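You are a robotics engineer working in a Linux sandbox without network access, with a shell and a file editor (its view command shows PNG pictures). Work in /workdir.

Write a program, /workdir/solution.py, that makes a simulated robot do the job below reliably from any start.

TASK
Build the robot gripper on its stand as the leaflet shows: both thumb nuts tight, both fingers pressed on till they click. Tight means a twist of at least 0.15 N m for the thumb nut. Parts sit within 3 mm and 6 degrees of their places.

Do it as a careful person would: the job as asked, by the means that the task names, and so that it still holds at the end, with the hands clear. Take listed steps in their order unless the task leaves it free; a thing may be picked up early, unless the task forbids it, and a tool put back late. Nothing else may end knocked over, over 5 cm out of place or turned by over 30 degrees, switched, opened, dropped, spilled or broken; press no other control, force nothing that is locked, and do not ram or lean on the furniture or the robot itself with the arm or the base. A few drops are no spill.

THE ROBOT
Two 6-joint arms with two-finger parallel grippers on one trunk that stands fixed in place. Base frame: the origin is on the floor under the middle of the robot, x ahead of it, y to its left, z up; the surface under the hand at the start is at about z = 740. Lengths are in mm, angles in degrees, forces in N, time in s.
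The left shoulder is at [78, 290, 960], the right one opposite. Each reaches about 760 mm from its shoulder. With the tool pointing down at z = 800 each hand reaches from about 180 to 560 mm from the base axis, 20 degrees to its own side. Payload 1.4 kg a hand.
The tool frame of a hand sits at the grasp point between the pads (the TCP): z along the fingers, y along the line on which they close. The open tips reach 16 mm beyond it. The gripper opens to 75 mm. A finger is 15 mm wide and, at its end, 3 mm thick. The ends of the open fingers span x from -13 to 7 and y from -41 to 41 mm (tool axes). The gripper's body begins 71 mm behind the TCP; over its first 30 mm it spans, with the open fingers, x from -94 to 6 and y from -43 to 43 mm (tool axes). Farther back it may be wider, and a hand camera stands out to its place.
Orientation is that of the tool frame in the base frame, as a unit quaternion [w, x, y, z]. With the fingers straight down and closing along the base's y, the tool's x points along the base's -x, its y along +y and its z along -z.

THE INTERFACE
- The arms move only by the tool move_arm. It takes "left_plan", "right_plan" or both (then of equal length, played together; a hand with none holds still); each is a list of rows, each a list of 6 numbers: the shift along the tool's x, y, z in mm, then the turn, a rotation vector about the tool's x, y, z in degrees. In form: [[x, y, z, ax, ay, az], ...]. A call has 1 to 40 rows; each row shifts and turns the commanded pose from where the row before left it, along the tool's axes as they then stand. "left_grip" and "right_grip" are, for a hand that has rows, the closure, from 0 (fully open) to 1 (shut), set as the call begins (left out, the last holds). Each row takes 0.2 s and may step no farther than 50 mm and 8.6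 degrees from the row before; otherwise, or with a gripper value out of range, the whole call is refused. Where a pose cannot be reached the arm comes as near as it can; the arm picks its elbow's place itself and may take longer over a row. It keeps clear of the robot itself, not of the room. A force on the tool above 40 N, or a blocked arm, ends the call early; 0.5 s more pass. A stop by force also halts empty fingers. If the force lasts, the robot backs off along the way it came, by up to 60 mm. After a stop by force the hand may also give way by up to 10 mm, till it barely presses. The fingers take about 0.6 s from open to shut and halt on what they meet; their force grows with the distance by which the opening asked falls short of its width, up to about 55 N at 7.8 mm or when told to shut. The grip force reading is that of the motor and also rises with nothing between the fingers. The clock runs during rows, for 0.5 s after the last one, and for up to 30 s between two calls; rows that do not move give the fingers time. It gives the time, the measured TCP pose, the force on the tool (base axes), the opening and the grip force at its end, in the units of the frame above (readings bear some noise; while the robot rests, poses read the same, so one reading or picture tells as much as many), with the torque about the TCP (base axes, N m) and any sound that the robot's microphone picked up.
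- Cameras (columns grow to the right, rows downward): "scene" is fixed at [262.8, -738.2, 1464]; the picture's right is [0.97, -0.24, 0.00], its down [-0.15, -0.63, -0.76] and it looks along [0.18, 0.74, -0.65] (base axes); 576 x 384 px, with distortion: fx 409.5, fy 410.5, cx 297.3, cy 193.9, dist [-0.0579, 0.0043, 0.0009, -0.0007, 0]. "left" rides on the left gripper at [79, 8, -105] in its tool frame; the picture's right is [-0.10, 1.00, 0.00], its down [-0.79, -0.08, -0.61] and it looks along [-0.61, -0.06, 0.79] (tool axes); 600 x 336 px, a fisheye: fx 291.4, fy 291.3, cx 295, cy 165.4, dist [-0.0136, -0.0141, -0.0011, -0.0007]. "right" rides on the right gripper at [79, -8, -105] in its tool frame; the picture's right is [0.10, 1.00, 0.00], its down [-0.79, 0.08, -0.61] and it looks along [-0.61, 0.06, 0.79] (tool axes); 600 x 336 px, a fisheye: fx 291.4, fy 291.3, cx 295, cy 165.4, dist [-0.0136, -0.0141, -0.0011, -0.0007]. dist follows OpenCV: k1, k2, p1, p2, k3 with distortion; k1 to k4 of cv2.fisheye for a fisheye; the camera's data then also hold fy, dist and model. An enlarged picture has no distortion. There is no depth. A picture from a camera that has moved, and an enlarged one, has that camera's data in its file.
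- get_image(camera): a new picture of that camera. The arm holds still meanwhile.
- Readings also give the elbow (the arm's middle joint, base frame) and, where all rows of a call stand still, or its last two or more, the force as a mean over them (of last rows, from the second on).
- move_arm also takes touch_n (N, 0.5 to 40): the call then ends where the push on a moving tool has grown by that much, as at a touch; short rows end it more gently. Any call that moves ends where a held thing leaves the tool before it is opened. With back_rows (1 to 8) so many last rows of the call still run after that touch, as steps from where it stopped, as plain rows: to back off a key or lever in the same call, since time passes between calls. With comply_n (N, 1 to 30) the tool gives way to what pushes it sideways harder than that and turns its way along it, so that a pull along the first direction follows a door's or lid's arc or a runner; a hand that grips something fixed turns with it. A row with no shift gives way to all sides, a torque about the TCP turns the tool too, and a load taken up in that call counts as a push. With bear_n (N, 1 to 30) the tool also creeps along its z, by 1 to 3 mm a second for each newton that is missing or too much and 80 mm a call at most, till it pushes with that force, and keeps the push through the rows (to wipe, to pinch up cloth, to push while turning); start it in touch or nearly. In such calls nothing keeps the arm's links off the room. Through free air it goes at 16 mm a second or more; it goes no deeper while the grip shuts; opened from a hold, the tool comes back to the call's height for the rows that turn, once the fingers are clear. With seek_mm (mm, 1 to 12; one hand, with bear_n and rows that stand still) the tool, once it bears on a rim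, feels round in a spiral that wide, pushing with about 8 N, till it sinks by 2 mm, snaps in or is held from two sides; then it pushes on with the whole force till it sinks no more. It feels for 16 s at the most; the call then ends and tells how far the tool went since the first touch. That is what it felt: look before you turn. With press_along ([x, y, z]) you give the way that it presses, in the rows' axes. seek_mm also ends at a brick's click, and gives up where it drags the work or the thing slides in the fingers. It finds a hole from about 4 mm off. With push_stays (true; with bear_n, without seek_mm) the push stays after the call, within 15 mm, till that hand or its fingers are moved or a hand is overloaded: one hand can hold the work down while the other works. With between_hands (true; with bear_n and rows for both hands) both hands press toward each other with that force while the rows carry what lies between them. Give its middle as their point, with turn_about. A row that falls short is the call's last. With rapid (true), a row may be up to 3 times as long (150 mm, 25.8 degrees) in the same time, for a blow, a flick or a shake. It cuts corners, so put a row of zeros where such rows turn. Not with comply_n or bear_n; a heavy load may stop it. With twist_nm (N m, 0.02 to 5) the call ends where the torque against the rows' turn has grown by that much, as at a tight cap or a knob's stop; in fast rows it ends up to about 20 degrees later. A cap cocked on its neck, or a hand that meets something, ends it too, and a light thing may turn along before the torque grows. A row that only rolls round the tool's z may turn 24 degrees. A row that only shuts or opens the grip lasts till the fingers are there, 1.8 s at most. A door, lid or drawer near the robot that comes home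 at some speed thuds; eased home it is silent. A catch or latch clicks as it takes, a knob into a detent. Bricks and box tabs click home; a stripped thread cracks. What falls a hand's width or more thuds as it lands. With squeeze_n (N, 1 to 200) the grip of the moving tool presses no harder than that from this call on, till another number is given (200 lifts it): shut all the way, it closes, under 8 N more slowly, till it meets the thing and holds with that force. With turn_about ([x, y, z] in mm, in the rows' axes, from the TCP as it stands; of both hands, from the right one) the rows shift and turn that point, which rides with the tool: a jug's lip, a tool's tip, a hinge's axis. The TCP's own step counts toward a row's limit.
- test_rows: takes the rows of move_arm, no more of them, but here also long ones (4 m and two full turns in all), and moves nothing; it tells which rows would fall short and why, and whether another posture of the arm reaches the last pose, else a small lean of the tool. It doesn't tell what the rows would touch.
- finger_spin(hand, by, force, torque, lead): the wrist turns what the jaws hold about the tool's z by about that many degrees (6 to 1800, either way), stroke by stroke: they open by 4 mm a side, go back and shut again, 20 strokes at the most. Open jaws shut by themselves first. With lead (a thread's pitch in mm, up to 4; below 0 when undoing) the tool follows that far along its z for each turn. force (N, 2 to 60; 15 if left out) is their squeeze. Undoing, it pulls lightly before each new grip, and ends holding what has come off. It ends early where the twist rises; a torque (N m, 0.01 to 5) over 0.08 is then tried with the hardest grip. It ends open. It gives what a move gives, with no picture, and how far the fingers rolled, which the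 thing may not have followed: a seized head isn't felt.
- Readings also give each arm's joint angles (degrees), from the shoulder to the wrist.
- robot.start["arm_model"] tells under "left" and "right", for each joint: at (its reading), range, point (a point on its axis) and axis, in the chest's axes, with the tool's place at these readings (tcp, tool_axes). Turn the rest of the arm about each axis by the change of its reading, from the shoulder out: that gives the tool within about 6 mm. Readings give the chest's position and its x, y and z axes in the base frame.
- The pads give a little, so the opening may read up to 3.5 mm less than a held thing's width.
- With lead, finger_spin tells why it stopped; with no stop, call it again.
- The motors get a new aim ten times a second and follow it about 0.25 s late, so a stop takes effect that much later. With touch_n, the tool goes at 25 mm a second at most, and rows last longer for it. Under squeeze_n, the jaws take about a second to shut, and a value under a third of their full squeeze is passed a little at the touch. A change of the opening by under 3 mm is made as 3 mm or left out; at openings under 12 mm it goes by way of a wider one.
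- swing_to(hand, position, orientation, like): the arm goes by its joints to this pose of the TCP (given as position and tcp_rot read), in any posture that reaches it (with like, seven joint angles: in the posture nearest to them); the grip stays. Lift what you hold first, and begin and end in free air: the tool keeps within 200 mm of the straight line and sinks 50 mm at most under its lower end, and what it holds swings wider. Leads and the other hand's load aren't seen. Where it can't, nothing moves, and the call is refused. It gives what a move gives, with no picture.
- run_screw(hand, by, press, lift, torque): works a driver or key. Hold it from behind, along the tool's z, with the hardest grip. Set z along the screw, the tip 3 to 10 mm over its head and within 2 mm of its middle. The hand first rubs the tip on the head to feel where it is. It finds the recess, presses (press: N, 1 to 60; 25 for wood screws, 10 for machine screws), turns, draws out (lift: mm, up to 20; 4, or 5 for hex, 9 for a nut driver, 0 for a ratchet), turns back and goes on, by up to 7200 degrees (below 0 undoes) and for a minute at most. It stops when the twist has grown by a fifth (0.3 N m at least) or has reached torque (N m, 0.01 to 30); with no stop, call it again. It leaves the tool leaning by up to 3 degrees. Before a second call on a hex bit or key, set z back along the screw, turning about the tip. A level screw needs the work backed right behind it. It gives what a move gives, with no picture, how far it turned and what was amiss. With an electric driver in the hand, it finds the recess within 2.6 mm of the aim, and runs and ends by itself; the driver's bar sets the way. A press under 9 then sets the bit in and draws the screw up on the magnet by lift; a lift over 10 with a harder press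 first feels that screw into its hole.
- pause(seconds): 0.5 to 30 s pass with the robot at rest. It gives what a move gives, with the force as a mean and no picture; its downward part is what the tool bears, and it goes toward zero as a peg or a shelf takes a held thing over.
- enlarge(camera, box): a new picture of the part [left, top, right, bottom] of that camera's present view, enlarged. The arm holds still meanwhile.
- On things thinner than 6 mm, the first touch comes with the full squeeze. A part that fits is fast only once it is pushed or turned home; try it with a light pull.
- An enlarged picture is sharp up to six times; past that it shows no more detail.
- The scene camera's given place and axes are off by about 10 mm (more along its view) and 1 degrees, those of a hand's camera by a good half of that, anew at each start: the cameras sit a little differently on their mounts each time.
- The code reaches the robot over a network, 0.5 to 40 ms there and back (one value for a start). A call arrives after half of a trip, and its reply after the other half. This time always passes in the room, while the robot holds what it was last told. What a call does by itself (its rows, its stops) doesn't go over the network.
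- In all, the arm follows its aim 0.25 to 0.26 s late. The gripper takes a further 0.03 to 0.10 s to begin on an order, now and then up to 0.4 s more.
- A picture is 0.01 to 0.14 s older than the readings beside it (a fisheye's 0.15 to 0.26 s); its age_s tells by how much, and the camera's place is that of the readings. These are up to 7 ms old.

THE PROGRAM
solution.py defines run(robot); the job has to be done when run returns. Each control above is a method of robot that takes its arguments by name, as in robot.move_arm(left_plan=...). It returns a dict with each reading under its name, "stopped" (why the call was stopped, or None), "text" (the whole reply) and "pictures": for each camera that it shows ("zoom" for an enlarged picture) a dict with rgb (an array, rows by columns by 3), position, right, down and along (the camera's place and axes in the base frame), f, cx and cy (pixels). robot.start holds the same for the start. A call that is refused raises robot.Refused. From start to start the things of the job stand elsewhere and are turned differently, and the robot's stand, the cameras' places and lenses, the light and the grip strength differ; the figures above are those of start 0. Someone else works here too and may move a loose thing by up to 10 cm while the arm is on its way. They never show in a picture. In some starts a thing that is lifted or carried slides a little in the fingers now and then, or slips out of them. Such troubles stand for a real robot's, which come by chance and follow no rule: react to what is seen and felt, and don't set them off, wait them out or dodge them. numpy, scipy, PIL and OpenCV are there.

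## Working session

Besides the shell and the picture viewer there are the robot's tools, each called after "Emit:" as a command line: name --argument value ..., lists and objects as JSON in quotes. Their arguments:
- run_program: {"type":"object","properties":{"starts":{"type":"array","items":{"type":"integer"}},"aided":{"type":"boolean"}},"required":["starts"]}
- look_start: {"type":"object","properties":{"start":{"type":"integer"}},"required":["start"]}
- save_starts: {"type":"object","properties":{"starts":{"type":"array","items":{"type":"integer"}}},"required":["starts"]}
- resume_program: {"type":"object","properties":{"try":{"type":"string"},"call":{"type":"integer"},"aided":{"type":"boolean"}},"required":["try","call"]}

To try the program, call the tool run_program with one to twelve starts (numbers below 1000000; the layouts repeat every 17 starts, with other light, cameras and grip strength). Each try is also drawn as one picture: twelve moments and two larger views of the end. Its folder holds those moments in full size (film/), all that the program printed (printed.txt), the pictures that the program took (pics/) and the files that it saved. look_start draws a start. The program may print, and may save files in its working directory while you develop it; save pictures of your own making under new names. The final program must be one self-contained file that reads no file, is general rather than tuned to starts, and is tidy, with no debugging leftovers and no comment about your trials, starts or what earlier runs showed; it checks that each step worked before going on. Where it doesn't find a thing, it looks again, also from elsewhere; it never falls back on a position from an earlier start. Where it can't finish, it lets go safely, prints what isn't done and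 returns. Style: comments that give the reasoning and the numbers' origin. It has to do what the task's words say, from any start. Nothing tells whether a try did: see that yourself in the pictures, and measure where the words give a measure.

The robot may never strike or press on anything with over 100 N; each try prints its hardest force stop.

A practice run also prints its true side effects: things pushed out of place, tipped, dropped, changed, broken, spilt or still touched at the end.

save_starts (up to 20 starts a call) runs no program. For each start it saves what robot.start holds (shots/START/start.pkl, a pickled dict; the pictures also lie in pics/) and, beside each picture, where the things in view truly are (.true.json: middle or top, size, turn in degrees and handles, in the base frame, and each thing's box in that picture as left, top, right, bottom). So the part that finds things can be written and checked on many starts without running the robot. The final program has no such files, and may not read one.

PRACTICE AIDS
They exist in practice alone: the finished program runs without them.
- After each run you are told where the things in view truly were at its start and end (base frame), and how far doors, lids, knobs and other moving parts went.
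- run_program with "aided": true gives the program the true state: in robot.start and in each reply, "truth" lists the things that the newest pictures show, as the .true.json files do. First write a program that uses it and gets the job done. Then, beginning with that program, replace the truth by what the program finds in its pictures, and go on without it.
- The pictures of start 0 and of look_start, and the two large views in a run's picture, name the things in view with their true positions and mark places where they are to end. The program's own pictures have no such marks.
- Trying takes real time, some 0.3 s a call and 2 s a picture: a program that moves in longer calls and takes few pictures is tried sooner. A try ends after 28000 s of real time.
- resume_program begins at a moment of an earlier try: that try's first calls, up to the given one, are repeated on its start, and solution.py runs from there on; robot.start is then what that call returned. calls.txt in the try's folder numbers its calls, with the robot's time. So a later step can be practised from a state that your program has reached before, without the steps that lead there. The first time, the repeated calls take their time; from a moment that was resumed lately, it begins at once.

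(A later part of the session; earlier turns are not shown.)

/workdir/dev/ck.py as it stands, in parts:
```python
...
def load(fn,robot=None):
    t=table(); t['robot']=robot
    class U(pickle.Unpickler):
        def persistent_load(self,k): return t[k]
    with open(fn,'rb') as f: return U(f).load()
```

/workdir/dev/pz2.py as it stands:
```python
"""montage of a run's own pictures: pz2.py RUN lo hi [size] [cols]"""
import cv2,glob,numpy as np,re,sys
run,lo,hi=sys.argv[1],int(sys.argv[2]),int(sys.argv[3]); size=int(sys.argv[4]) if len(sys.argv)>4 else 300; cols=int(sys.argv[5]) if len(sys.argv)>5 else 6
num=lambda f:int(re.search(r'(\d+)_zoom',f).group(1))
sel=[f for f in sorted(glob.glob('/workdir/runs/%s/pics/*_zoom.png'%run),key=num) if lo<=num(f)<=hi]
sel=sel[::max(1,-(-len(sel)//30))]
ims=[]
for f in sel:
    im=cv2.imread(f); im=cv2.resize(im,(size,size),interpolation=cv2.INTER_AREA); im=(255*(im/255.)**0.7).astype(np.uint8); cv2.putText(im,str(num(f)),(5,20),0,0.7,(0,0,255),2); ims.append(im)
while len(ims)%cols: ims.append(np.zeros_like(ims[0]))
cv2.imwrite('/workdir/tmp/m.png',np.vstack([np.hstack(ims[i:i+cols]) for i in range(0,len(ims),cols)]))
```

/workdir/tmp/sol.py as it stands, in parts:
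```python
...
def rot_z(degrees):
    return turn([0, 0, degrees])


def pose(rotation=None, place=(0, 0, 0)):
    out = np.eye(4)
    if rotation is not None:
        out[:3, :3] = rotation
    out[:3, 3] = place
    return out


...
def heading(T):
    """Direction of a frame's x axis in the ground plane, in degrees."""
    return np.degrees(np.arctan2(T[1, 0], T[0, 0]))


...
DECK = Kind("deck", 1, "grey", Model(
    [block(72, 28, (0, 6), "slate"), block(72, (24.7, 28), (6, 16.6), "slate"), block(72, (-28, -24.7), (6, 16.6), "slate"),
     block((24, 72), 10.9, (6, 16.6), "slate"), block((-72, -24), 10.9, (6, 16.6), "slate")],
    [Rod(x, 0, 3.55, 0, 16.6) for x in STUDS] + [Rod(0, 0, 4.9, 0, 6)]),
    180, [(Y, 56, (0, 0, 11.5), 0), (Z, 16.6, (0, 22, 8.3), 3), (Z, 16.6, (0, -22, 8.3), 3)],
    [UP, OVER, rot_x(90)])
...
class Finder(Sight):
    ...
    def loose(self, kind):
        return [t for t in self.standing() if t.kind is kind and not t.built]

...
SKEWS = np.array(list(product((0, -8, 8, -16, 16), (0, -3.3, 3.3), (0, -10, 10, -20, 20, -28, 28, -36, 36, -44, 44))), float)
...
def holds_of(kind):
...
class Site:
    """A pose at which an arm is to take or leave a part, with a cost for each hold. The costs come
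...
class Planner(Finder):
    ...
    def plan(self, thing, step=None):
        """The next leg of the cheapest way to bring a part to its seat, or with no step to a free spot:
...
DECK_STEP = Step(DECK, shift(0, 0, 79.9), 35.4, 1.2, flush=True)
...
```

```bash
cd /workdir && cat src/l_main.py; cat dev/masttest.py; cat dev/sv.py
```

```text
from k_tilt import *
import sys  # dev


# ----------------------------------------------------------------------------------------------
# The whole job: the steps in their order, and what to do when one of them goes wrong.
# ----------------------------------------------------------------------------------------------

class Builder(Righter):
    def __init__(self, robot):
        super().__init__(robot)
        self.done = []
        self.doubted = False  # whether a part that no grip fits has had its second look in this step

    def search(self, kind, step=None):
        """Look for a part: in its seat if it went missing there, in its slot, round its last place, then everywhere."""
        places, near = self.tiles(35), self.last_seen
        self.last_seen = None
        if near is not None:
            if step and norm((near - step.seat(self)[:3, 3])[:2]) < 40 + kind.model.radius and self.fell_in(step):
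                return
            spot = np.r_[near[:2], self.table]
            ring = [spot + rot_z(a) @ [130, 0, 0] for a in (0, 180, 90, 270)]
            ring = [p for p in ring if self.walls[1].depth(p + [0, 0, 5]) > 0 and p[0] > 180]
            places = [spot] + ring + sorted(places, key=lambda p: norm(p - spot))
        places = [W[:3, 3] for own, W in self.slots() if own is kind] + places
        if not self.survey(places, None, [kind]) and not self.survey(self.tiles(-25), None, [kind]):
            raise Stuck("the %s is nowhere to be seen" % kind.name)

    def fell_in(self, step):
        """Whether a part that went missing over its seat is to be seen in it or on its rim."""
        thing = Thing(step.kind, step.seat(self))
        cameras = self.watch_with_both(thing)
        self.things.append(thing)
        try:
            self.check_seat(cameras, thing, step, step.rim, 0.3)
        except Halt:
            pass
        self.last_seen = None
        return thing in self.things

    def recover(self):
        """Get both hands free, and know their places again."""
        for arm in self.arms:
            if arm.lost_aim:
                arm.find_aim()
            if arm.held:
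                self.check_hold(arm)
            elif arm.opening < 1:
                arm.relax(opening=arm.width + 14)
            for _ in range(4 if arm.held else 1):  # the shell has to rise by 85 mm to leave the studs
                if self.gap(arm, arm.joints(), alone=True) < 10:
                    self.lift(arm, 25) if arm.held else self.retreat(arm)
            arm.forget_fix()

    def leg(self, thing, step):
        """Take the next leg of a part's way; tells whether it has arrived. A grip that fails is shunned."""
        try:
            h, site = self.plan(thing, step)
        except Stuck:
            if self.holder(thing):
                self.put_away(self.holder(thing))
            if not self.doubted:
                self.doubted = True
                self.lose(thing, "no grip fits the %s as it seems to lie")
            raise
        part, _, opening = site.choice(h)
        arm, carried = site.arm, site.arm.held is not None
        try:
            if not carried:
                self.fetch(thing, h, site)
            elif site.step:
                self.fit_part(arm, step, part, opening)
            else:
                self.set_down(arm, part, opening)
        except Halt:
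            self.shunned.append((arm, site.holds.tools[h], bool(site.step)))
            self.fresh_grip = False
            raise
        for hand in self.arms:
            hand.forget_fix()
        return carried and site.step is step

    def pick(self, kind, step):
        """The part in hand, or else the loose one of a kind that is nearest to the seat."""
        held = [arm.held[0] for arm in self.arms if arm.held]
        return (held + sorted(self.loose(kind), key=lambda t: norm(t.middle() - step.seat(self)[:3, 3])))[0]

    def bring(self, kind, step=None, thing=None):
        """Bring a part of a kind to its seat, or a given one to a free spot, whatever happens on the way."""
        self.shunned, self.doubted, trouble, moved = [], False, None, []
        for _ in range(24):
            try:
                if trouble:
                    trouble = self.recover()
                if self.last_seen is not None or sum(t.kind is kind and not t.built for t in self.things) == 0:
                    self.search(kind, step)
                if step in self.placed or (not step and thing not in self.things):
                    return
                thing = self.pick(kind, step) if step else thing
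                if self.leg(thing, step):
                    return
            except Stuck:
                if not (step and thing and self.make_room(thing, moved)):
                    raise
            except (Halt, self.robot.Refused) as halt:
                LOG('HALT', halt)  # dev
                trouble = halt
        raise Stuck(str(trouble or "the %s never got to its place" % kind.name))

    def make_room(self, thing, moved):
        """Move the nearest loose neighbour of a part that no grip can get at, of those not moved before."""
        near = [t for t in self.standing([thing] + moved) if t.kind and not t.built and t.kind not in (BOARD, MAST, COVER)
                and norm(t.middle() - thing.middle()) < 130 + t.model.radius]
        if near and thing in self.standing():
            moved.append(min(near, key=lambda t: norm(t.middle() - thing.middle()) - t.model.radius))
            self.move_aside(moved[-1])
            return True
        return False

    def move_aside(self, thing):
        try:
            self.bring(thing.kind, thing=thing)
        except Stuck:
            self.let_go()

    def fasten(self, step):
        for attempt in range(4):
            try:
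                return self.tighten(step)
            except (Halt, self.robot.Refused):
                LOG('HALT', sys.exc_info()[1])  # dev
                if attempt == 3:
                    raise
                self.recover()

    def set_aside(self):
        """Take loose parts away from the stand while they can still be reached. One that had to be looked
        for anew gets its turn in the next round."""
        for _ in range(3):
            things = self.walled_in()
            for thing in things:
                self.move_aside(thing)
            if not things:
                return

    def build(self):
        for arm in self.arms:
            arm.find_aim()
        self.find_all()
        self.set_aside()
        for step in STEPS:
            self.bring(step.kind, step)
            if step.thread:
                self.fasten(step)
            self.done.append(step)
        self.final_check()

    def final_check(self):
        """Right the fingers in turn, till both are found in place, since work on one may stir the other."""
        calm, misses = 0, {}
        for step in PAD_STEPS * 4:
            if calm < 2:
                try:
                    self.recover()
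                    misses[step] = self.pad_miss(self.watch_with_both(self.placed[step], 15), step)
                    calm += 1
                    if not self.near_enough(misses[step]):
                        calm, misses[step] = 0, self.right_finger(step)
                except (Halt, self.robot.Refused):
                    LOG('HALT', sys.exc_info()[1])  # dev
                    calm = 0
        self.done = [step for step in self.done if norm(misses.get(step, np.zeros(2))) < 3]

    def let_go(self):
        """Put a part that is still in hand on the table."""
        for arm in self.arms:
            for _ in range(3):
                try:
                    self.recover()
                    if arm.held:
                        self.leg(arm.held[0], None)
                except (Halt, self.robot.Refused):
                    continue

    def withdraw(self):
        """Leave everything standing, with both hands empty and far from it."""
        self.let_go()
        for arm in self.arms + self.arms[:1]:
            self.park(arm)


def run(robot):
    builder = Builder(robot)
    try:
        builder.build()
    except (Halt, robot.Refused) as halt:
        print("Stopped:", halt)
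    finally:
        builder.withdraw()
        left = [step.kind.name for step in STEPS if step not in builder.done]
        print("Not done: " + ", ".join(left) if left else "The gripper is built.")
from sv import *
from i_grasp import *
import ck,time,devlog,io,glob
for f in sorted(glob.glob('runs/05[0-4]_start*/ck_15.pkl')):
    try: n,c=ck.load(f)
    except Exception as e: print(f,'x',e); continue
    c.shunned=[]; t=c.loose(MAST)[0]; devlog.S.f=io.StringIO(); t0=time.time()
    try:
        c.plan(t,MAST_STEP); p=devlog.S.path
        a=heading(p[0][1].choice(p[0][0])[0]@inv(t.pose)); b=heading(p[-1][1].choice(p[-1][0])[0]@inv(MAST_STEP.seat(c)))
        print(f[5:17],round(heading(t.pose)),'turn',round(wrap(b-a)),devlog.S.f.getvalue()[17:-1],round(time.time()-t0,1),flush=True)
    except Halt as e: print(f,'FAIL')
import sys; sys.path[:0]=['/workdir/src','/workdir/dev']
from viz import *
from g_look import *
import json,glob
def load(i):
    d=pickle.load(open(f'/workdir/runs/{"012" if i==10 else "013"}_start{i}/survey.pkl','rb')); pics=[]
    for s in d['shots']:
        p=Picture.__new__(Picture); p.rgb=s['rgb'];p.f=s['f'];p.centre=s['centre'];p.size=np.array(p.rgb.shape[1::-1]);p.pose=s['pose'];p.hand=(hand_model(round(s['width'],1)),inv(s['mount'])); pics.append(p)
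    for k in (0,1):
        own=[p for p,s in zip(pics,d['shots']) if s['side']==('left','right')[k]]
        g=np.median([np.median(p.logs[::4,::4].reshape(-1,3),0) for p in own],0)
        for p in own: p.grey=g; p.arm=None
    return pics,d['stand']
def truth(i):
    out={}
    for f in glob.glob(f'/workdir/shots/{i}/pics/*.true.json'):
        for t in json.load(open(f))['things']: out[(t['name'],tuple(t['centre']))]=t
    return list(out.values())
```

```bash
cd /workdir && ls runs/058_start226 runs/057_start226 | head -40; tail -30 runs/057_start226/printed.txt; tail -12 runs/057_start226/calls.txt; cat dev/off221.py; cat dev/standshare.py; cat dev/ck.py
```

```text
runs/057_start226:
calls.txt
film
film.png
pics
printed.txt
solution.py

runs/058_start226:
calls.txt
ck_0.pkl
ck_1.pkl
ck_2.pkl
ck_3.pkl
ck_4.pkl
ck_5.pkl
ck_found.pkl
data.pkl
film
film.png
k
log.txt
pics
printed.txt
solution.py
Stopped: no grip brings the deck to its place
Not done: deck, pinion, rack, rack, cover, thumb nut, thumb nut, finger, finger, finger pad, finger pad, mast, camera
264 392.6 s enlarge
265 394.9 s move_arm
266 395.0 s enlarge
267 397.7 s move_arm
268 397.7 s enlarge
269 401.0 s move_arm
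270 401.0 s enlarge
271 403.6 s move_arm
272 403.6 s enlarge
273 408.4 s move_arm
274 411.9 s move_arm
275 412.6 s move_arm
import sys; sys.path[:0]=['/workdir/src','/workdir/dev']
from viz import *
from l_main import *
import ck,json
n,c=ck.load('runs/058_start221/ck_2.pkl')
def pic(k,side):
    d=json.load(open('runs/057_start221/pics/%03d_zoom.json'%k)); d['rgb']=cv2.imread('runs/057_start221/pics/%03d_zoom.png'%k)[...,::-1].copy()
    p=Picture(d); arm=[a for a in c.arms if a.side==side][0]; p.grey=np.median(arm.greys,0); p.pose=p.told; p.hand=(hand_model(33. if side=='left' else 75.),inv(arm.mount()))
    return p
fixed=c.assembly()
def reg(p,guess=None):
    back=inv(p.told if guess is None else guess@p.told); centre=apply(c.stand.pose,[-32,0,45])
    if guess is None:
        ch,_=best_shift(p,[(t.model,back@t.pose) for t in fixed],25*p.f/norm(apply(back,centre)),[p.hand],coarse=4); back=ch@back
    for _ in range(3):
        terms=[(p,t.model,[p.hand]+[(u.model,back@u.pose) for u in fixed if u is not t]) for t in fixed]
        r=fit(terms,lambda v:[back@about(centre,v)@t.pose for t in fixed],[8]*3+[3]*3,(24,12,6,3))
        back=back@about(centre,r.values)
    p.pose=inv(back); return r
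if __name__=='__main__':
    ims=[]; ga=gb=None
    for a,b in ((195,196),(201,202),(208,209),(213,214),(218,219)):
        A,B=pic(a,'left'),pic(b,'right'); ra,rb=reg(A,ga),reg(B,gb); ga,gb=A.pose@inv(A.told),B.pose@inv(B.told)
        seat=STEPS[2].seat(c); best=[]
        views=[(p,[p.hand]+[(u.model,inv(p.pose)@u.pose) for u in fixed]) for p in (A,B)]
        for h in ((50,) if a==195 else (14,6)):
            W=shift(0,0,h)@seat; m,s=best_place(views,[(BOARD.model,W)],12); W=shift(*m)@W
            for _ in range(2):
                r=fit([(p,BOARD.model,hd) for p,hd in views],lambda v:[inv(p.pose)@about(W[:3,3],v)@W for p in (A,B)],[2]*3+[4]*3,(16,8,3)); W=about(W[:3,3],r.values)@W
            best.append((r.share,W,r))
        s,W,r=max(best,key=lambda b:b[0])
        print(a,'%.2f %.2f'%(ra.share,rb.share),'board',np.round(r.shares,2),r.counts,W[:3,3]-seat[:3,3],turn_of(W[:3,:3]@seat[:3,:3].T),'in camera',(inv(A.pose)@W)[:3,3],'fix',apply(ga,W[:3,3])-W[:3,3],apply(gb,W[:3,3])-W[:3,3])
        for p in (A,B): ims.append(overlay(p,[(BOARD.model,inv(p.pose)@W)]+[(t.model,inv(p.pose)@t.pose) for t in fixed],0.7,gamma=0.8))
    mont(ims,4)
import re,glob,numpy as np,collections
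rows=[]
for f in sorted(glob.glob('/workdir/runs/05[1458]_start*/log.txt')):
    step=0
    for l in open(f):
        m=re.search(r'checkpoint (\d+)',l)
        if m: step=int(m.group(1))
        if '  observe ' in l:
            items=re.findall(r'(\w+):(\d+)/([\d.]+)',l); first=items[0][0]
            views=[]
            for n,c,s in items:
                if n==first and (not views or any(x[0]=='stand' for x in views[-1]) or len(views[-1])>2): views.append([])
                views[-1].append((n,int(c),float(s)))
            for k,v in enumerate(views):
                st=[(c,s) for n,c,s in v[1:] if n in('stand','moto','capa','driv','shel','deck','pini','cove','thum')]
                c=sum(x for x,_ in st)
                if c: rows.append((f[14:26],int(l.split()[0]),step,k,c,sum(x*y for x,y in st)/c,v[0][1],v[0][2]))
by=collections.defaultdict(list)
for r in rows: by[r[2],r[3]].append(r)
for key in sorted(by):
    a=np.array([r[4:] for r in by[key]]); print(key,len(a),'count',np.percentile(a[:,0],[1,10,50]).round(),'share',np.percentile(a[:,1],[0,1,5,25,50]).round(2),'part',np.percentile(a[:,3],[1,5,25,50]).round(2))
print([r for r in rows if r[5]<0.27 and r[4]>100][:60])
"""pickling that keeps the identity of module-level kinds and models"""
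import pickle, sys
def table():
    import d_shapes as D
    t={}
    for n,v in vars(D).items():
        if isinstance(v,D.Kind) and n.isupper(): t[n]=v; t.setdefault(n+'.model',v.model)
        elif isinstance(v,D.Model) and n.isupper(): t[n]=v
    G=sys.modules.get('i_grasp')
    for k,st in enumerate(G.STEPS if G else ()): t['step%d'%k]=st
    return t
def dump(obj,fn,robot=None):
    import d_shapes as D
    ids={id(v):k for k,v in reversed(list(table().items()))}
    class P(pickle.Pickler):
        def persistent_id(self,o):
            if robot is not None and o is robot: return 'robot'
            return ids.get(id(o))
    with open(fn,'wb') as f: P(f).dump(obj)
def load(fn,robot=None):
    t=table(); t['robot']=robot
    class U(pickle.Unpickler):
        def persistent_load(self,k): return t[k]
    with open(fn,'rb') as f: return U(f).load()
```

```bash
cd /workdir && cat src/d_shapes.py; cat src/f_space.py
```

```text
from c_chain import *
from functools import lru_cache


# ----------------------------------------------------------------------------------------------
# The kit. All sizes are in mm and were measured by fitting these shapes to enlarged pictures.
# A part's frame has its origin in the middle of its underside, as it sits in the finished gripper.
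# The stand's frame: x to the robot's right, y away from the robot, z up.
# ----------------------------------------------------------------------------------------------

STUDS = (-61.0, 61.0)
FEET = 2.0  # the stand's plate, and with it its frame, lies this high over the table

STAND = Model(
    [block(74.8, 44.8, (0, 5.8), "navy"), Rod(0, 0, 25.5, 5.8, 27, "steel"),
     block(71.9, 27.9, (27, 33.9), "steel"), block(68.4, 24.45, (33.9, 36.1), "steel"),
     block(68.4, 24.45, (36.1, 37.6), "steel", taper=1.6),
     Rod(0, 0, 19, 37.6, 47.6, "steel"), Rod(32, 0, 10.85, 37.6, 45.4, "black"),
     block((-36.17, -27.83), 20.4, (37.6, 48.3), "black"),
     block(11.55, (-69.55, -46.45), (30.2, 44.2), "steel"), block(11.55, (-69.55, -25), (26.45, 30.2), "steel")]
    + [Rod(x, y, 4.7, 5.8, 9.1, "steel") for x in (-64, 64) for y in (-35, 35)]
    + [rod for x in STUDS for rod in (Rod(x, 0, 2.91, 37.6, 102.7, "steel"), Rod(x, 0, 2.91, 102.7, 113.9, "bright"),
                                      Rod(x, 0, 2.91, 113.9, 115.3, "bright", top=1.95))],
    [Rod(0, 0, 15.5, 37.6, 47.6), Rod(32, 0, 8.5, 37.6, 45.4), block((-33.55, -30.45), 17.6, (37.6, 48.3)),
     block(7.8, (-65.8, -50.2), (30.2, 44.2))])

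# The wooden holder of board and mast, with the board's slot at its origin; the cover's wooden rest.
HOLDER = Model([block((-20.4, 70.5), 26.2, (0, 5), "wood"), block(6.8, 24.3, (5, 17.6), "wood"),
                block((37.9, 64.1), 13.1, (5, 17.6), "wood")])
REST = Model([block(55, 25, (0, 4), "wood", drawn=False)]
             + [block(x, 25, (4, 18), "wood", drawn=False) for x in ((-55, -45), (45, 55))])

# The leaflet: an A3 card that leans back by 30 degrees over a foot. Its origin is at its lower edge.
EASEL = Hull([(x, y, z) for x in (-210, 210) for y, z in ((0, 0), (0, 3), (148, 260), (185, 0))])


class Kind:
    """A kind of part.

    period: it looks and fits the same after this turn about its z axis (0: it is round).
    grips: (axis on which the jaws close, width, point between their tips, how poor a hold it is).
    rests: the ways it can lie on the table, as rotations.
    key: the tint by which it stands out in a picture; "grey" ones do so only by their edges.
    """

    def __init__(self, name, count, key, model, period, grips, rests, pattern=None):
        self.name, self.count, self.key, self.model, self.period, self.grips = name, count, key, model, period, grips
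        self.mass = 0.02
        self.members = [(self, model, np.eye(4))]  # what is found when this shape is
        self.pattern = pattern or period or 360.0  # the turn after which its picture repeats
        self.turns = np.array([pose(rot_z(a)) for a in np.arange(0, 360, period or 15.0)])
        self.rests = [pose(R, (0, 0, -(model.skin() @ R.T)[:, 2].min())) for R in rests]


X, Y, Z = np.eye(3)
UP, OVER = np.eye(3), rot_x(180)

MOTOR = Kind("motor", 1, "black", Model(
    [Rod(0, 0, 15, 0, 30.6, "steel"), Rod(0, 0, 15, 30.6, 42.3, "black"), Rod(0, 0, 3, 42.3, 56.8, "steel"),
     Rod(0, 0, 3, 56.8, 58, "steel", top=2)]),
    0, [(Y, 30, (0, 0, 31), 0), (Y, 30, (0, 0, 23), 1)], [UP, rot_y(90)])

CAPACITOR = Kind("capacitor", 1, "blue", Model([Rod(0, 0, 8, 0, 29.6, "blue"), Rod(0, 0, 6.5, 29, 29.7, "bright")]),
                 0, [(Y, 16, (0, 0, 21), 0), (Y, 16, (0, 0, 25), 2)], [UP, rot_y(90), OVER])

BOARD = Kind("driver board", 1, "green", Model([block(1.05, 17, (0, 36), "green"), block(3.95, 9, (15.6, 30.4), "black")]),
             180, [(X, 8, (0, 0, 25), 0), (X, 8, (0, 0, 30), 1), (Y, 34, (0, 0, 27), 1)], [rot_y(90), rot_y(90) @ rot_y(10)])

SHELL = Kind("shell", 1, "grey", Model([block(72, 28, (0, 46), "cream")], [block(69, 25, (-1, 47))]),
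             180, [(Y, 56, (0, 0, 34), 0), (Y, 56, (-20, 0, 36), 2), (Y, 56, (20, 0, 36), 2), (Z, 46, (0, 16, 23), 3),
                   (X, 3, (70.5, 0, 36), 4), (X, 3, (-70.5, 0, 36), 4)],
             [UP, rot_x(90)])

DECK = Kind("deck", 1, "grey", Model(
    [block(72, 28, (0, 6), "slate"), block(72, (24.7, 28), (6, 16.6), "slate"), block(72, (-28, -24.7), (6, 16.6), "slate"),
     block((24, 72), 10.9, (6, 16.6), "slate"), block((-72, -24), 10.9, (6, 16.6), "slate")],
    [Rod(x, 0, 3.55, 0, 16.6) for x in STUDS] + [Rod(0, 0, 4.9, 0, 6)]),
    180, [(Y, 56, (0, 0, 11.5), 0), (Z, 16.6, (0, 22, 8.3), 3), (Z, 16.6, (0, -22, 8.3), 3)],
    [UP, OVER, rot_x(90)])

PINION = Kind("pinion", 1, "brass", Model(
    [Rod(0, 0, 11.1, 0, 9, "brass"), Rod(0, 0, 7, 9, 20, "brass")]
    + [Hull(apply(pose(rot_z(a)), [(r, s * w, z) for r, w in ((10.8, 1.27), (13.75, 0.6)) for s in (-1, 1) for z in (0, 9)]),
            "brass") for a in range(0, 360, 18)], [Rod(0, 0, 3.33, 0, 20)]),
    0, [(Y, 14, (0, 0, 20.7), 0), (Y, 14, (0, 0, 22), 2)], [UP, OVER, rot_y(90), rot_y(110)], pattern=18.0)

RACK = Kind("rack", 2, "grey", Model(
    [block(41, (-6.25, 3.8), (0, 10), "steel"), block((-13.5, 2.5), (-4.5, 3.3), (10, 22), "steel"),
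     block((-11.4, 0.4), (-4.5, 3.3), (22, 32.8), "steel"), block((-11.4, 0.4), (-4.5, 3.3), (32.8, 34), "steel", taper=1.2)]
    + [Hull([(x + s * w, y, z) for y, w in ((3.5, 1.5), (6.4, 0.5)) for s in (-1, 1) for z in (0, 10)], "steel")
       for x in -35 + 3.92 * np.arange(20)]),
    360, [(Y, 8, (-5.5, -0.6, 21), 0), (X, 16, (-5.5, -0.6, 20.5), 0.5), (Y, 8, (-5.5, -0.6, 28), 1), (Z, 10, (12, -1, 5), 3)],
    [UP, rot_x(90), rot_x(-95)])

COVER = Kind("cover", 1, "grey", Model(
    [block(72, 28, (0, 5.8), "steel")],
    [Rod(x, 0, 3.6, 0, 5.8) for x in STUDS] + [Rod(0, 0, 8.4, 0, 5.8), block((1, 51), (13.2, 23.6), (0, 5.8)),
                                               block((-51, -1), (-23.6, -13.2), (0, 5.8))]),
    180, [(Y, 56, (0, 0, 4), 0), (Y, 56, (0, 0, 7), 0.7), (Z, 5.8, (-14, 20, 2.9), 3), (Z, 5.8, (14, -20, 2.9), 3)],
    [UP, OVER])

NUT = Kind("thumb nut", 2, "brass",
           Model([Rod(0, 0, 7, 0, 7, "brass"), Rod(0, 0, 10.9, 7, 18, "brass")], [Rod(0, 0, 3.28, 0, 18)]),
           0, [(Y, 22, (0, 0, 12), 0), (Y, 22, (0, 0, 17.5), 2)], [UP, OVER, rot_y(90), rot_y(60)])

FINGER = Kind("finger", 2, "orange", Model(
    [block(8.93, 17.85, (0, 17.3), "orange"), block(4.46, (0.47, 16.45), (17.3, 64.5), "orange"),
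     block(4.46, (0.47, 16.45), (64.5, 66), "orange", taper=1.45)],
    [block(6.3, (-14.5, -5.8), (0, 13))]),
    360, [(Y, 16, (0, 8.5, 34), 0), (Y, 16, (0, 8.5, 50), 1), (Y, 36, (0, 0, 11), 1), (X, 9, (0, 8.5, 50), 1),
          (X, 9, (0, 8.5, 32), 1), (X, 18, (0, 0, 11), 0), (Z, 66, (0, 8.5, 33), 3), (Y, 16, (0, 8.5, 60), 3)],
    [rot_y(95.3), rot_y(-95.3), UP, rot_x(-91.7), rot_x(111)])

SLEEVE = np.vstack([block(7.8, 11.35, (0, 22.8)).corners, block(8.4, 9.9, (2.5, 21)).corners])  # with its ribs
PAD = Kind("finger pad", 2, "black", Model(
    [Hull(SLEEVE, "black", smooth=True), pebble(7.95, 11.35, (22.6, 25.7), 1.1, "black")], [block(5.1, 8.6, (0, 22.8))]),
    180, [(X, 16, (0, 0, 16), 0), (Y, 23, (0, 0, 16), 0.5), (X, 16, (0, 0, 13), 1), (Y, 23, (0, 0, 13), 1.5)],
    [UP, OVER, rot_y(90), rot_x(90)])

# The mast looks the same after a quarter turn, but goes in the way round that it was laid out.
MAST = Kind("mast", 1, "grey", Model([block(7, 7, (0, 58.5), "steel"), block(7, 7, (58.5, 60), "steel", taper=1.5)]),
            180, [(axis, 14, (0, 0, z), cost) for axis in (X, Y) for z, cost in ((48, 0), (54, 1), (36, 1))],
            [UP, rot_y(90)], pattern=90.0)

CAMERA = Kind("camera", 1, "black", Model(
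    [block(21, 11.9, (0, 8.9), "black"), block(20.75, 11.5, (8.9, 23.6), "black")]
    + [Rod(x, 0, 6.05, 23.6, 25.6, "bright") for x in (-12, 12)],
    [block(7.6, 7.6, (0, 8.9))] + [Rod(x, 0, 4.35, 25.4, 25.6) for x in (-12, 12)]),
    180, [(Y, 24, (0, 0, 14), 0), (X, 42, (0, 0, 14), 0), (Y, 24, (0, 0, 11.5), 1), (X, 42, (0, 0, 11.5), 1)],
    [UP, OVER, rot_x(90), rot_y(90)])

# Masses in kg, from the arm's sag under the heavier parts; the others weigh too little to matter.
MOTOR.mass, SHELL.mass, DECK.mass, COVER.mass = 0.12, 0.06, 0.18, 0.11

KINDS = [MOTOR, CAPACITOR, BOARD, SHELL, DECK, PINION, RACK, COVER, NUT, FINGER, PAD, MAST, CAMERA]

# Board, mast and cover are laid out on wooden fixtures, and are looked for together with these.
HELD_UP = [(BOARD, BOARD.model, shift(0, 0, 5.7)), (MAST, MAST.model, shift(51, 0, 5.7))]
FULL_HOLDER = Kind("holder", 0, "wood", Model(HOLDER.pieces + [
    Hull(apply(T, piece.corners), piece.tint) for _, model, T in HELD_UP for piece in model.pieces]), 360, [], [UP])
FULL_HOLDER.members = HELD_UP + [(None, HOLDER, np.eye(4))]
FULL_REST = Kind("rest", 0, "grey", COVER.model, 180, [], [])
FULL_REST.rests, FULL_REST.members = [shift(0, 0, 18)], [(COVER, COVER.model, np.eye(4)), (None, REST, shift(0, 0, -18))]

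HOLDER_SET, REST_SET = {HOLDER, BOARD.model, MAST.model}, {REST, COVER.model}

# How the kit is laid out: the fingers lie on a side and all else stands upright.
LAID_OUT = [(kind, kind.rests[:2 if kind is FINGER else 1]) for kind in KINDS + [FULL_HOLDER, FULL_REST]
            if kind not in (BOARD, MAST, COVER)]
ANY_WAY = ([(kind, kind.rests) for kind in KINDS + [FULL_HOLDER, FULL_REST]]
           + [(BOARD, [shift(0, 0, 5.7)]), (MAST, [shift(0, 0, 5.7)]), (COVER, FULL_REST.rests)])


# ----------------------------------------------------------------------------------------------
# The robot's hand, in the tool frame, measured in the same way from the other hand's camera.
# ----------------------------------------------------------------------------------------------

OPEN = 75.0
PINCH = np.array([0.5, 0.0, 9.0])  # the middle of the jaws' last 14 mm, where they hold a small part

# Sections through a jaw: z, the x of its slanted back edge, its inner face at front and back, its
# outer face. The last three count from the tips' inner faces.
JAW_SECTIONS = [(16, -5.45, 0, -0.3, 2.8), (-10.7, -30, 1.88, 0.94, 7.5), (-47, -60.9, 4.43, 2.69, 22.8),
                (-53, -94, 4.8, 2.5, 23), (-60, -94, 4.8, 2.5, 23)]


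def jaw_pieces(width, sides=(-1, 1)):
    rings = [[(6.5, front, z), (back, rear, z), (6.5, outer, z), (back, outer, z)]
             for z, back, front, rear, outer in JAW_SECTIONS]
    return [Hull([(x, s * (width / 2 + y), z) for x, y, z in a + b], "jaw", drawn=k < 2)
            for s in sides for k, (a, b) in enumerate(zip(rings, rings[1:]))]


ONE_JAW = Model(jaw_pieces(0, sides=(1,)))
PALM = Model([block((-88, 2), 45, (-76, -54), drawn=False), block((-90, -15), 29, (-200, -76), drawn=False)])
CAMERA_BOOM = Model([block((70, 104), 25, (-131, -96)), block((-15, 70), 12, (-118, -102))])


@lru_cache(maxsize=64)
def hand_model(width):
    """The hand as a picture shows it, at an opening in mm."""
    return Model(jaw_pieces(width) + PALM.pieces)
from e_arm import *
from itertools import islice, product


# ----------------------------------------------------------------------------------------------
# The room round the arms: what stands where, how much air a pose leaves, and ways through it.
# ----------------------------------------------------------------------------------------------

FAR = 40.0  # gaps are not told apart beyond this
CELL = 10.0  # surface points are first tried in bunches of this size
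BUNCH = 0.87 * CELL  # how far a point may lie from its bunch's middle
LIFTS = [(4, 0), (8, 0), (14, 0), (10, 10), (22, 0), (16, 16), (30, 10), (20, 30)]  # degrees: up, and back
SIDESTEPS = np.array([length * rot_z(a) @ rot_y(slant) @ Z for length in (35, 90) for slant in (0, 25, 55, 85)
                      for a in range(0, 360, 45 if slant else 360)])


class Thing:
    """Something that stands on the table or in the gripper being built. kind is None for a fixture."""

    def __init__(self, kind, where, model=None, likely=1.0):
        self.kind, self.pose, self.model = kind, where, model or kind.model
        self.likely = likely  # how well the pictures bear it out, from 0 to 1
        self.built = False

    def middle(self):
        return apply(self.pose, self.model.middle)

    def __repr__(self): return '%s@%s/%.2f' % (self.kind.name if self.kind else 'fix', self.middle().round().astype(int).tolist(), self.likely)  # dev


class Bulk:
    """Convex pieces packed into one array, for a quick lower bound of the distance to them."""

    def __init__(self, pieces):
        planes = [(p if isinstance(p, Hull) else Hull(p.corners)).planes for p in pieces]
        most = max(len(p) for p in planes)
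        self.planes = np.array([np.resize(p, (most, 4)) for p in planes], np.float32)

    def depth(self, points):
        return (self.planes[..., :3] @ points.T.astype(np.float32) + self.planes[..., 3:]).max(1).min(0)


JAW_BULK, BODY_BULK = Bulk(ONE_JAW.pieces), Bulk(PALM.pieces + CAMERA_BOOM.pieces)


@lru_cache(maxsize=None)
def bulk_of(model):
    return Bulk(model.pieces)


@lru_cache(maxsize=None)
def bunches(model):
    """The middles of the cells that a model's skin passes through, and each skin point's cell."""
    cells, index = np.unique(np.floor(model.skin() / CELL), axis=0, return_inverse=True)
    return (cells + 0.5) * CELL, index.ravel()


def hand_depth(points, width):
    folded = np.c_[points[:, 0], np.abs(points[:, 1]) - width / 2, points[:, 2]]
    return np.minimum(JAW_BULK.depth(folded), BODY_BULK.depth(points))


def hand_corners(width):
    jaw = ONE_JAW.corners + [0, width / 2, 0]
    return np.vstack([jaw, jaw * [1, -1, 1], PALM.corners, CAMERA_BOOM.corners])


def least_depth(depth, model, T):
    """The least of depth(points) over the skin of a model that stands at T."""
    middles, index = bunches(model)
    rough = depth(apply(T, middles))
    near = rough < min(rough.min() + 2 * BUNCH, FAR + BUNCH)
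    return float(depth(apply(T, model.skin()[near[index]])).min()) if near.any() else FAR


HAND_BALLS = np.array([(-44, 0, -115, 45), (-44, 0, -65, 80), (-15, 35, -20, 35), (-15, -35, -20, 35),
                       (0, 0, 0, 45), (35, 0, -110, 25), (86, 0, -113, 28)], float)
BALL_RADII = np.r_[55, 55, 50, 50, 50, 50, 42, 42, 42, HAND_BALLS[:, 3]]


def arm_balls(arm, q):
    """The middles of balls that cover an arm: nine for its links, then those of the hand."""
    (shoulder, elbow, hinge, wrist), turns = arm.chain.links(q)
    middles = [(shoulder + elbow) / 2] + [elbow + s * (hinge - elbow) for s in (0, 0.25, 0.5, 0.75, 1)]
    middles += [wrist + s * turns[1][..., 0] for s in (0, 55, -55)]
    middles += [wrist + turns[3] @ (arm.chain.hand + ball[:3]) for ball in HAND_BALLS]
    return np.stack(middles, -2)


class Room:
    def __init__(self, robot):
        self.robot = robot
        self.arms = left, right = [Arm(robot, "left"), Arm(robot, "right")]
        left.twin, right.twin = right, left
        self.table = 740.0
        self.things = []
        self.walls = [block((-200, 125), 420, (0, 1000))]  # the robot's trunk and shoulder beam
        self.random = np.random.default_rng(1)

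    def holder(self, thing):
        return next((arm for arm in self.arms if arm.held and arm.held[0] is thing), None)

    def standing(self, skip=()):
        held = [arm.held[0] for arm in self.arms if arm.held]
        return [t for t in self.things if t not in skip and t not in held]

    def hand_gap(self, T, width, skip=(), floor=True):
        """Air between a hand and the table, the walls and the things."""
        corners = apply(T, hand_corners(width))
        gap = min([FAR] + [wall.depth(corners).min() for wall in self.walls])
        if floor:
            gap = min(gap, corners[:, 2].min() - self.table)
        back = inv(T)
        things = self.standing(skip)
        if things:
            reach = hand_depth(apply(back, [t.middle() for t in things]), width)
            for thing, distance in zip(things, reach):
                if distance - thing.model.radius < gap:
                    gap = min(gap, least_depth(lambda p: hand_depth(p, width), thing.model, back @ thing.pose))
        return gap

    def part_gap(self, model, T, skip=(), floor=True):
        """Air between a part at T and everything else."""
        corners = apply(T, model.corners)
        gap = min([FAR] + [wall.depth(corners).min() for wall in self.walls])
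        if floor:
            gap = min(gap, corners[:, 2].min() - self.table)
        for thing in self.standing(skip):
            if norm(thing.middle() - apply(T, model.middle)) - thing.model.radius - model.radius < gap:
                gap = min(gap, least_depth(bulk_of(model).depth, thing.model, inv(T) @ thing.pose))
        return gap

    def hidden(self, eye, marks, skip=()):
        """Which of some points lie behind a thing, seen from an eye."""
        lost, middle = np.zeros(len(marks), bool), marks.mean(0)
        for thing in self.standing(skip):
            if norm(thing.middle() - (eye + middle) / 2) < thing.model.radius + norm(eye - middle) / 2:
                lost |= thing.model.hit(apply(inv(thing.pose), eye), (marks - eye) @ thing.pose[:3, :3])[0] < 0.99
        return lost

    def link_gap(self, arm, q):
        """Air round the forearm and the wrist."""
        balls, radii = arm_balls(arm, q)[3:9], BALL_RADII[3:9]
        gap = min([FAR, (balls[:, 2] - radii).min() - self.table] + [(w.depth(balls) - radii).min() for w in self.walls[1:]])
        for thing in self.standing():
            if (norm(balls - thing.middle()) - radii).min() - thing.model.radius < gap:
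                gap = min(gap, (bulk_of(thing.model).depth(apply(inv(thing.pose), balls)) - radii).min())
        return gap

    def arms_gap(self, arm, q, other_q=None):
        """Air between the two arms and their loads, for one or many joint angles q of the first."""
        covers = []
        for one, angles in ((arm, q), (arm.twin, arm.twin.joints() if other_q is None else other_q)):
            balls, radii = arm_balls(one, angles), BALL_RADII
            if one.held:
                thing, grip = one.held
                load = (one.chain.tool(angles) @ np.r_[apply(grip, thing.model.middle), 1])[..., None, :3]
                balls, radii = np.concatenate([balls, load], -2), np.r_[radii, thing.model.radius]
            covers.append((balls, radii))
        (a, ra), (b, rb) = covers
        return (norm(a[..., None, :] - b) - ra[:, None] - rb).min((-2, -1))

    def gap(self, arm, q, alone=False):
        """Air round an arm, as it is now opened and laden, at joint angles q."""
        T = arm.chain.tool(q)
        gap = min(self.hand_gap(T, arm.width if arm.held else max(arm.width, arm.opening)), self.link_gap(arm, q))
        if arm.held:
            gap = min(gap, self.part_gap(arm.held[0].model, T @ arm.held[1]))
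        return gap if alone else min(gap, self.arms_gap(arm, q) - 10)

    def route(self, arm, goal, tight=False):
        """Corners of a free way in joint space, or None. It keeps air all round; near an end that has
        less, the air only has to grow with the distance from that end. tight: make do with less air."""
        start, (air, growth) = arm.joints(), (10.0, 0.07) if tight else (22.0, 0.2)
        ends = [(arm.chain.tool(q)[:3, 3], self.gap(arm, q)) for q in (start, goal)]
        least_margin = min(3.0, arm.margin(start), arm.margin(goal)) - 0.5

        def free(a, b):
            path = np.linspace(a, b, int(np.abs((b - a) * [10, 10, 8, 5, 4, 2.5]).sum() / 16) + 2)
            if arm.margin(path).min() < least_margin:
                return False
            for q in path[np.argsort(np.arange(len(path)) % 4, kind="stable")]:
                place = arm.chain.tool(q)[:3, 3]
                if self.gap(arm, q) < min([air] + [gap - 1.0 + growth * norm(place - end) for end, gap in ends]):
                    return False
            return True

        def raised(q, by, back):
            """Lifted from the shoulder, which is always in reach, and drawn in by the elbow."""
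            q = q + [0, -by - back, 1.3 * back, -0.3 * back, 0, 0]
            return np.clip(q, arm.chain.limits[:, 0] + 6, arm.chain.limits[:, 1] - 6)

        def ways_out(q, sidestep):
            """(cost, corners) of free ways up from an end, if need be after a straight step into more air."""
            firsts = [[q]]
            if sidestep:
                steps = arm.chain.joints(poses(np.eye(3), SIDESTEPS) @ arm.chain.tool(q))
                steps = sorted(steps[arm.margin(steps) > least_margin], key=lambda p: -self.gap(arm, p))
                firsts += [[q, p] for p in islice((p for p in steps if free(q, p)), 2)]
            ways = [(6 * len(first), first) for first in firsts]
            ways += [(cost + by + back / 2, way + [raised(way[-1], by, back)]) for cost, way in ways for by, back in LIFTS]
            return [(cost, way) for cost, way in ways if len(way) == 1 or free(*way[-2:])]

        if free(start, goal):
            return [goal]
        for sidestep in (False, True):
            pairs = product(ways_out(start, sidestep), ways_out(goal, sidestep))
            for (_, out), (_, into) in sorted(pairs, key=lambda pair: pair[0][0] + pair[1][0])[1:200]:
                if free(out[-1], into[-1]):
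                    return out[1:] + into[::-1]
        return None

    def travel(self, arm, goal, opening=None, rest=1):
        """Bring an arm to joint angles by a free way; the other arm makes room where it has to."""
        if not arm.margin(goal) > 0:
            raise Halt("out of the %s arm's reach" % arm.side)
        if arm.lost_aim and self.gap(arm, arm.joints()) > 20:
            arm.find_aim()
        corners = self.route(arm, goal) if self.arms_gap(arm, goal) > 25 else None
        if corners is None and not arm.twin.held and self.park(arm.twin):
            corners = self.route(arm, goal)
        corners = corners or self.route(arm, goal, tight=True)
        if corners is None:
            raise Halt("no free way for the %s arm" % arm.side)
        if not arm.follow(arm.paced(corners), opening, rest):
            raise Halt("the %s arm met something on its way" % arm.side)

    def park(self, arm):
        """Draw an arm back to its own side, high over the table."""
        goal = np.array([-12.0, 0.0, 85.0, 75.0, 90.0, 0.0])
        corners = self.route(arm, goal) or self.route(arm, goal, tight=True)
        return corners is not None and arm.follow(arm.paced(corners), rest=0)
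```

```bash
cd /workdir && cat > dev/t226.py <<'EOF'
from sv import *
from l_main import *
import ck,time,devlog,io
n,c=ck.load('runs/058_start226/ck_4.pkl')
print(n,c.things, c.table)
t=c.loose(DECK)[0]; print(t.pose.round(2), heading(t.pose))
for (x,y,a) in ((237,486,99),(237,486,9),(260,490,99),(280,490,99)):
    t.pose=pose(rot_z(a),(x,y,c.table))
    devlog.S.f=io.StringIO(); t0=time.time(); c.shunned=[]
    try: c.plan(t,DECK_STEP); print(x,y,a,devlog.S.f.getvalue(),time.time()-t0)
    except Halt as e: print(x,y,a,'FAIL',time.time()-t0)
    h=holds_of(DECK)
    s=Site(c,c.arms[0],t,h,t.pose); print(' finite',np.isfinite(s.costs).sum(),np.sort(s.costs)[:5])
    s=Site(c,c.arms[0],t,h,t.pose,skews=SKEWS); print(' finite skew',np.isfinite(s.costs).sum(),np.sort(s.costs)[:5])
EOF
python dev/t226.py; python dev/pz2.py 057_start226 240 275 2>&1 | tail -2
```

```text
250 [fix@[453, 57, 799]/1.00, finger@[373, -26, 747]/0.72, motor@[466, 58, 808]/0.75, finger pad@[351, -205, 753]/0.65, finger@[376, 227, 747]/0.69, capacitor@[466, 26, 794]/0.80, deck@[329, 498, 748]/0.65, driver board@[466, 89, 797]/0.62, mast@[582, 163, 775]/0.79, fix@[570, 186, 749]/0.93, thumb nut@[417, 244, 749]/0.98, camera@[534, -173, 753]/0.62, thumb nut@[495, -67, 749]/0.85, finger pad@[705, -256, 753]/0.84, shell@[465, 56, 799]/0.62, cover@[434, -212, 761]/0.94, fix@[434, -212, 749]/0.94, pinion@[245, 325, 750]/0.80, rack@[255, 260, 757]/0.86, rack@[312, 39, 757]/0.81] 739.7352668996489
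[[ -0.16  -0.99   0.   328.98]
 [  0.99  -0.16   0.   498.49]
 [  0.     0.     1.   739.74]
 [  0.     0.     0.     1.  ]] 98.97867709287513
237 486 99 FAIL 0.9349009990692139
 finite 0 [inf inf inf inf inf]
 finite skew 12 [16.15 16.15 16.97 16.97 17.  ]
237 486 9    0    0.0 plan deck@[237, 486, 748]/0.65 6.26 [[l [237. 486.] 56 20 1.96] [l seat 56 20 4.29]]
 0.044557809829711914
 finite 8 [1.96 1.96 2.07 2.07 4.31]
 finite skew 12 [1.8  1.8  1.84 1.84 2.26]
260 490 99    0    0.0 plan deck@[260, 490, 748]/0.65 7.69 [[l [260. 490.] 56 20 3.40] [l seat 56 20 4.29]]
 0.05686306953430176
 finite 14 [3.4  3.4  3.96 3.96 4.08]
 finite skew 24 [3.2  3.2  3.34 3.34 3.35]
280 490 99    0    0.0 plan deck@[280, 490, 748]/0.65 3.40 [[l [280. 490.] 56 10 1.56] [l seat 56 10 1.84]]
 0.11286544799804688
 finite 20 [1.47 1.47 1.56 1.56 1.89]
 finite skew 24 [1.42 1.42 1.45 1.45 1.67]
```

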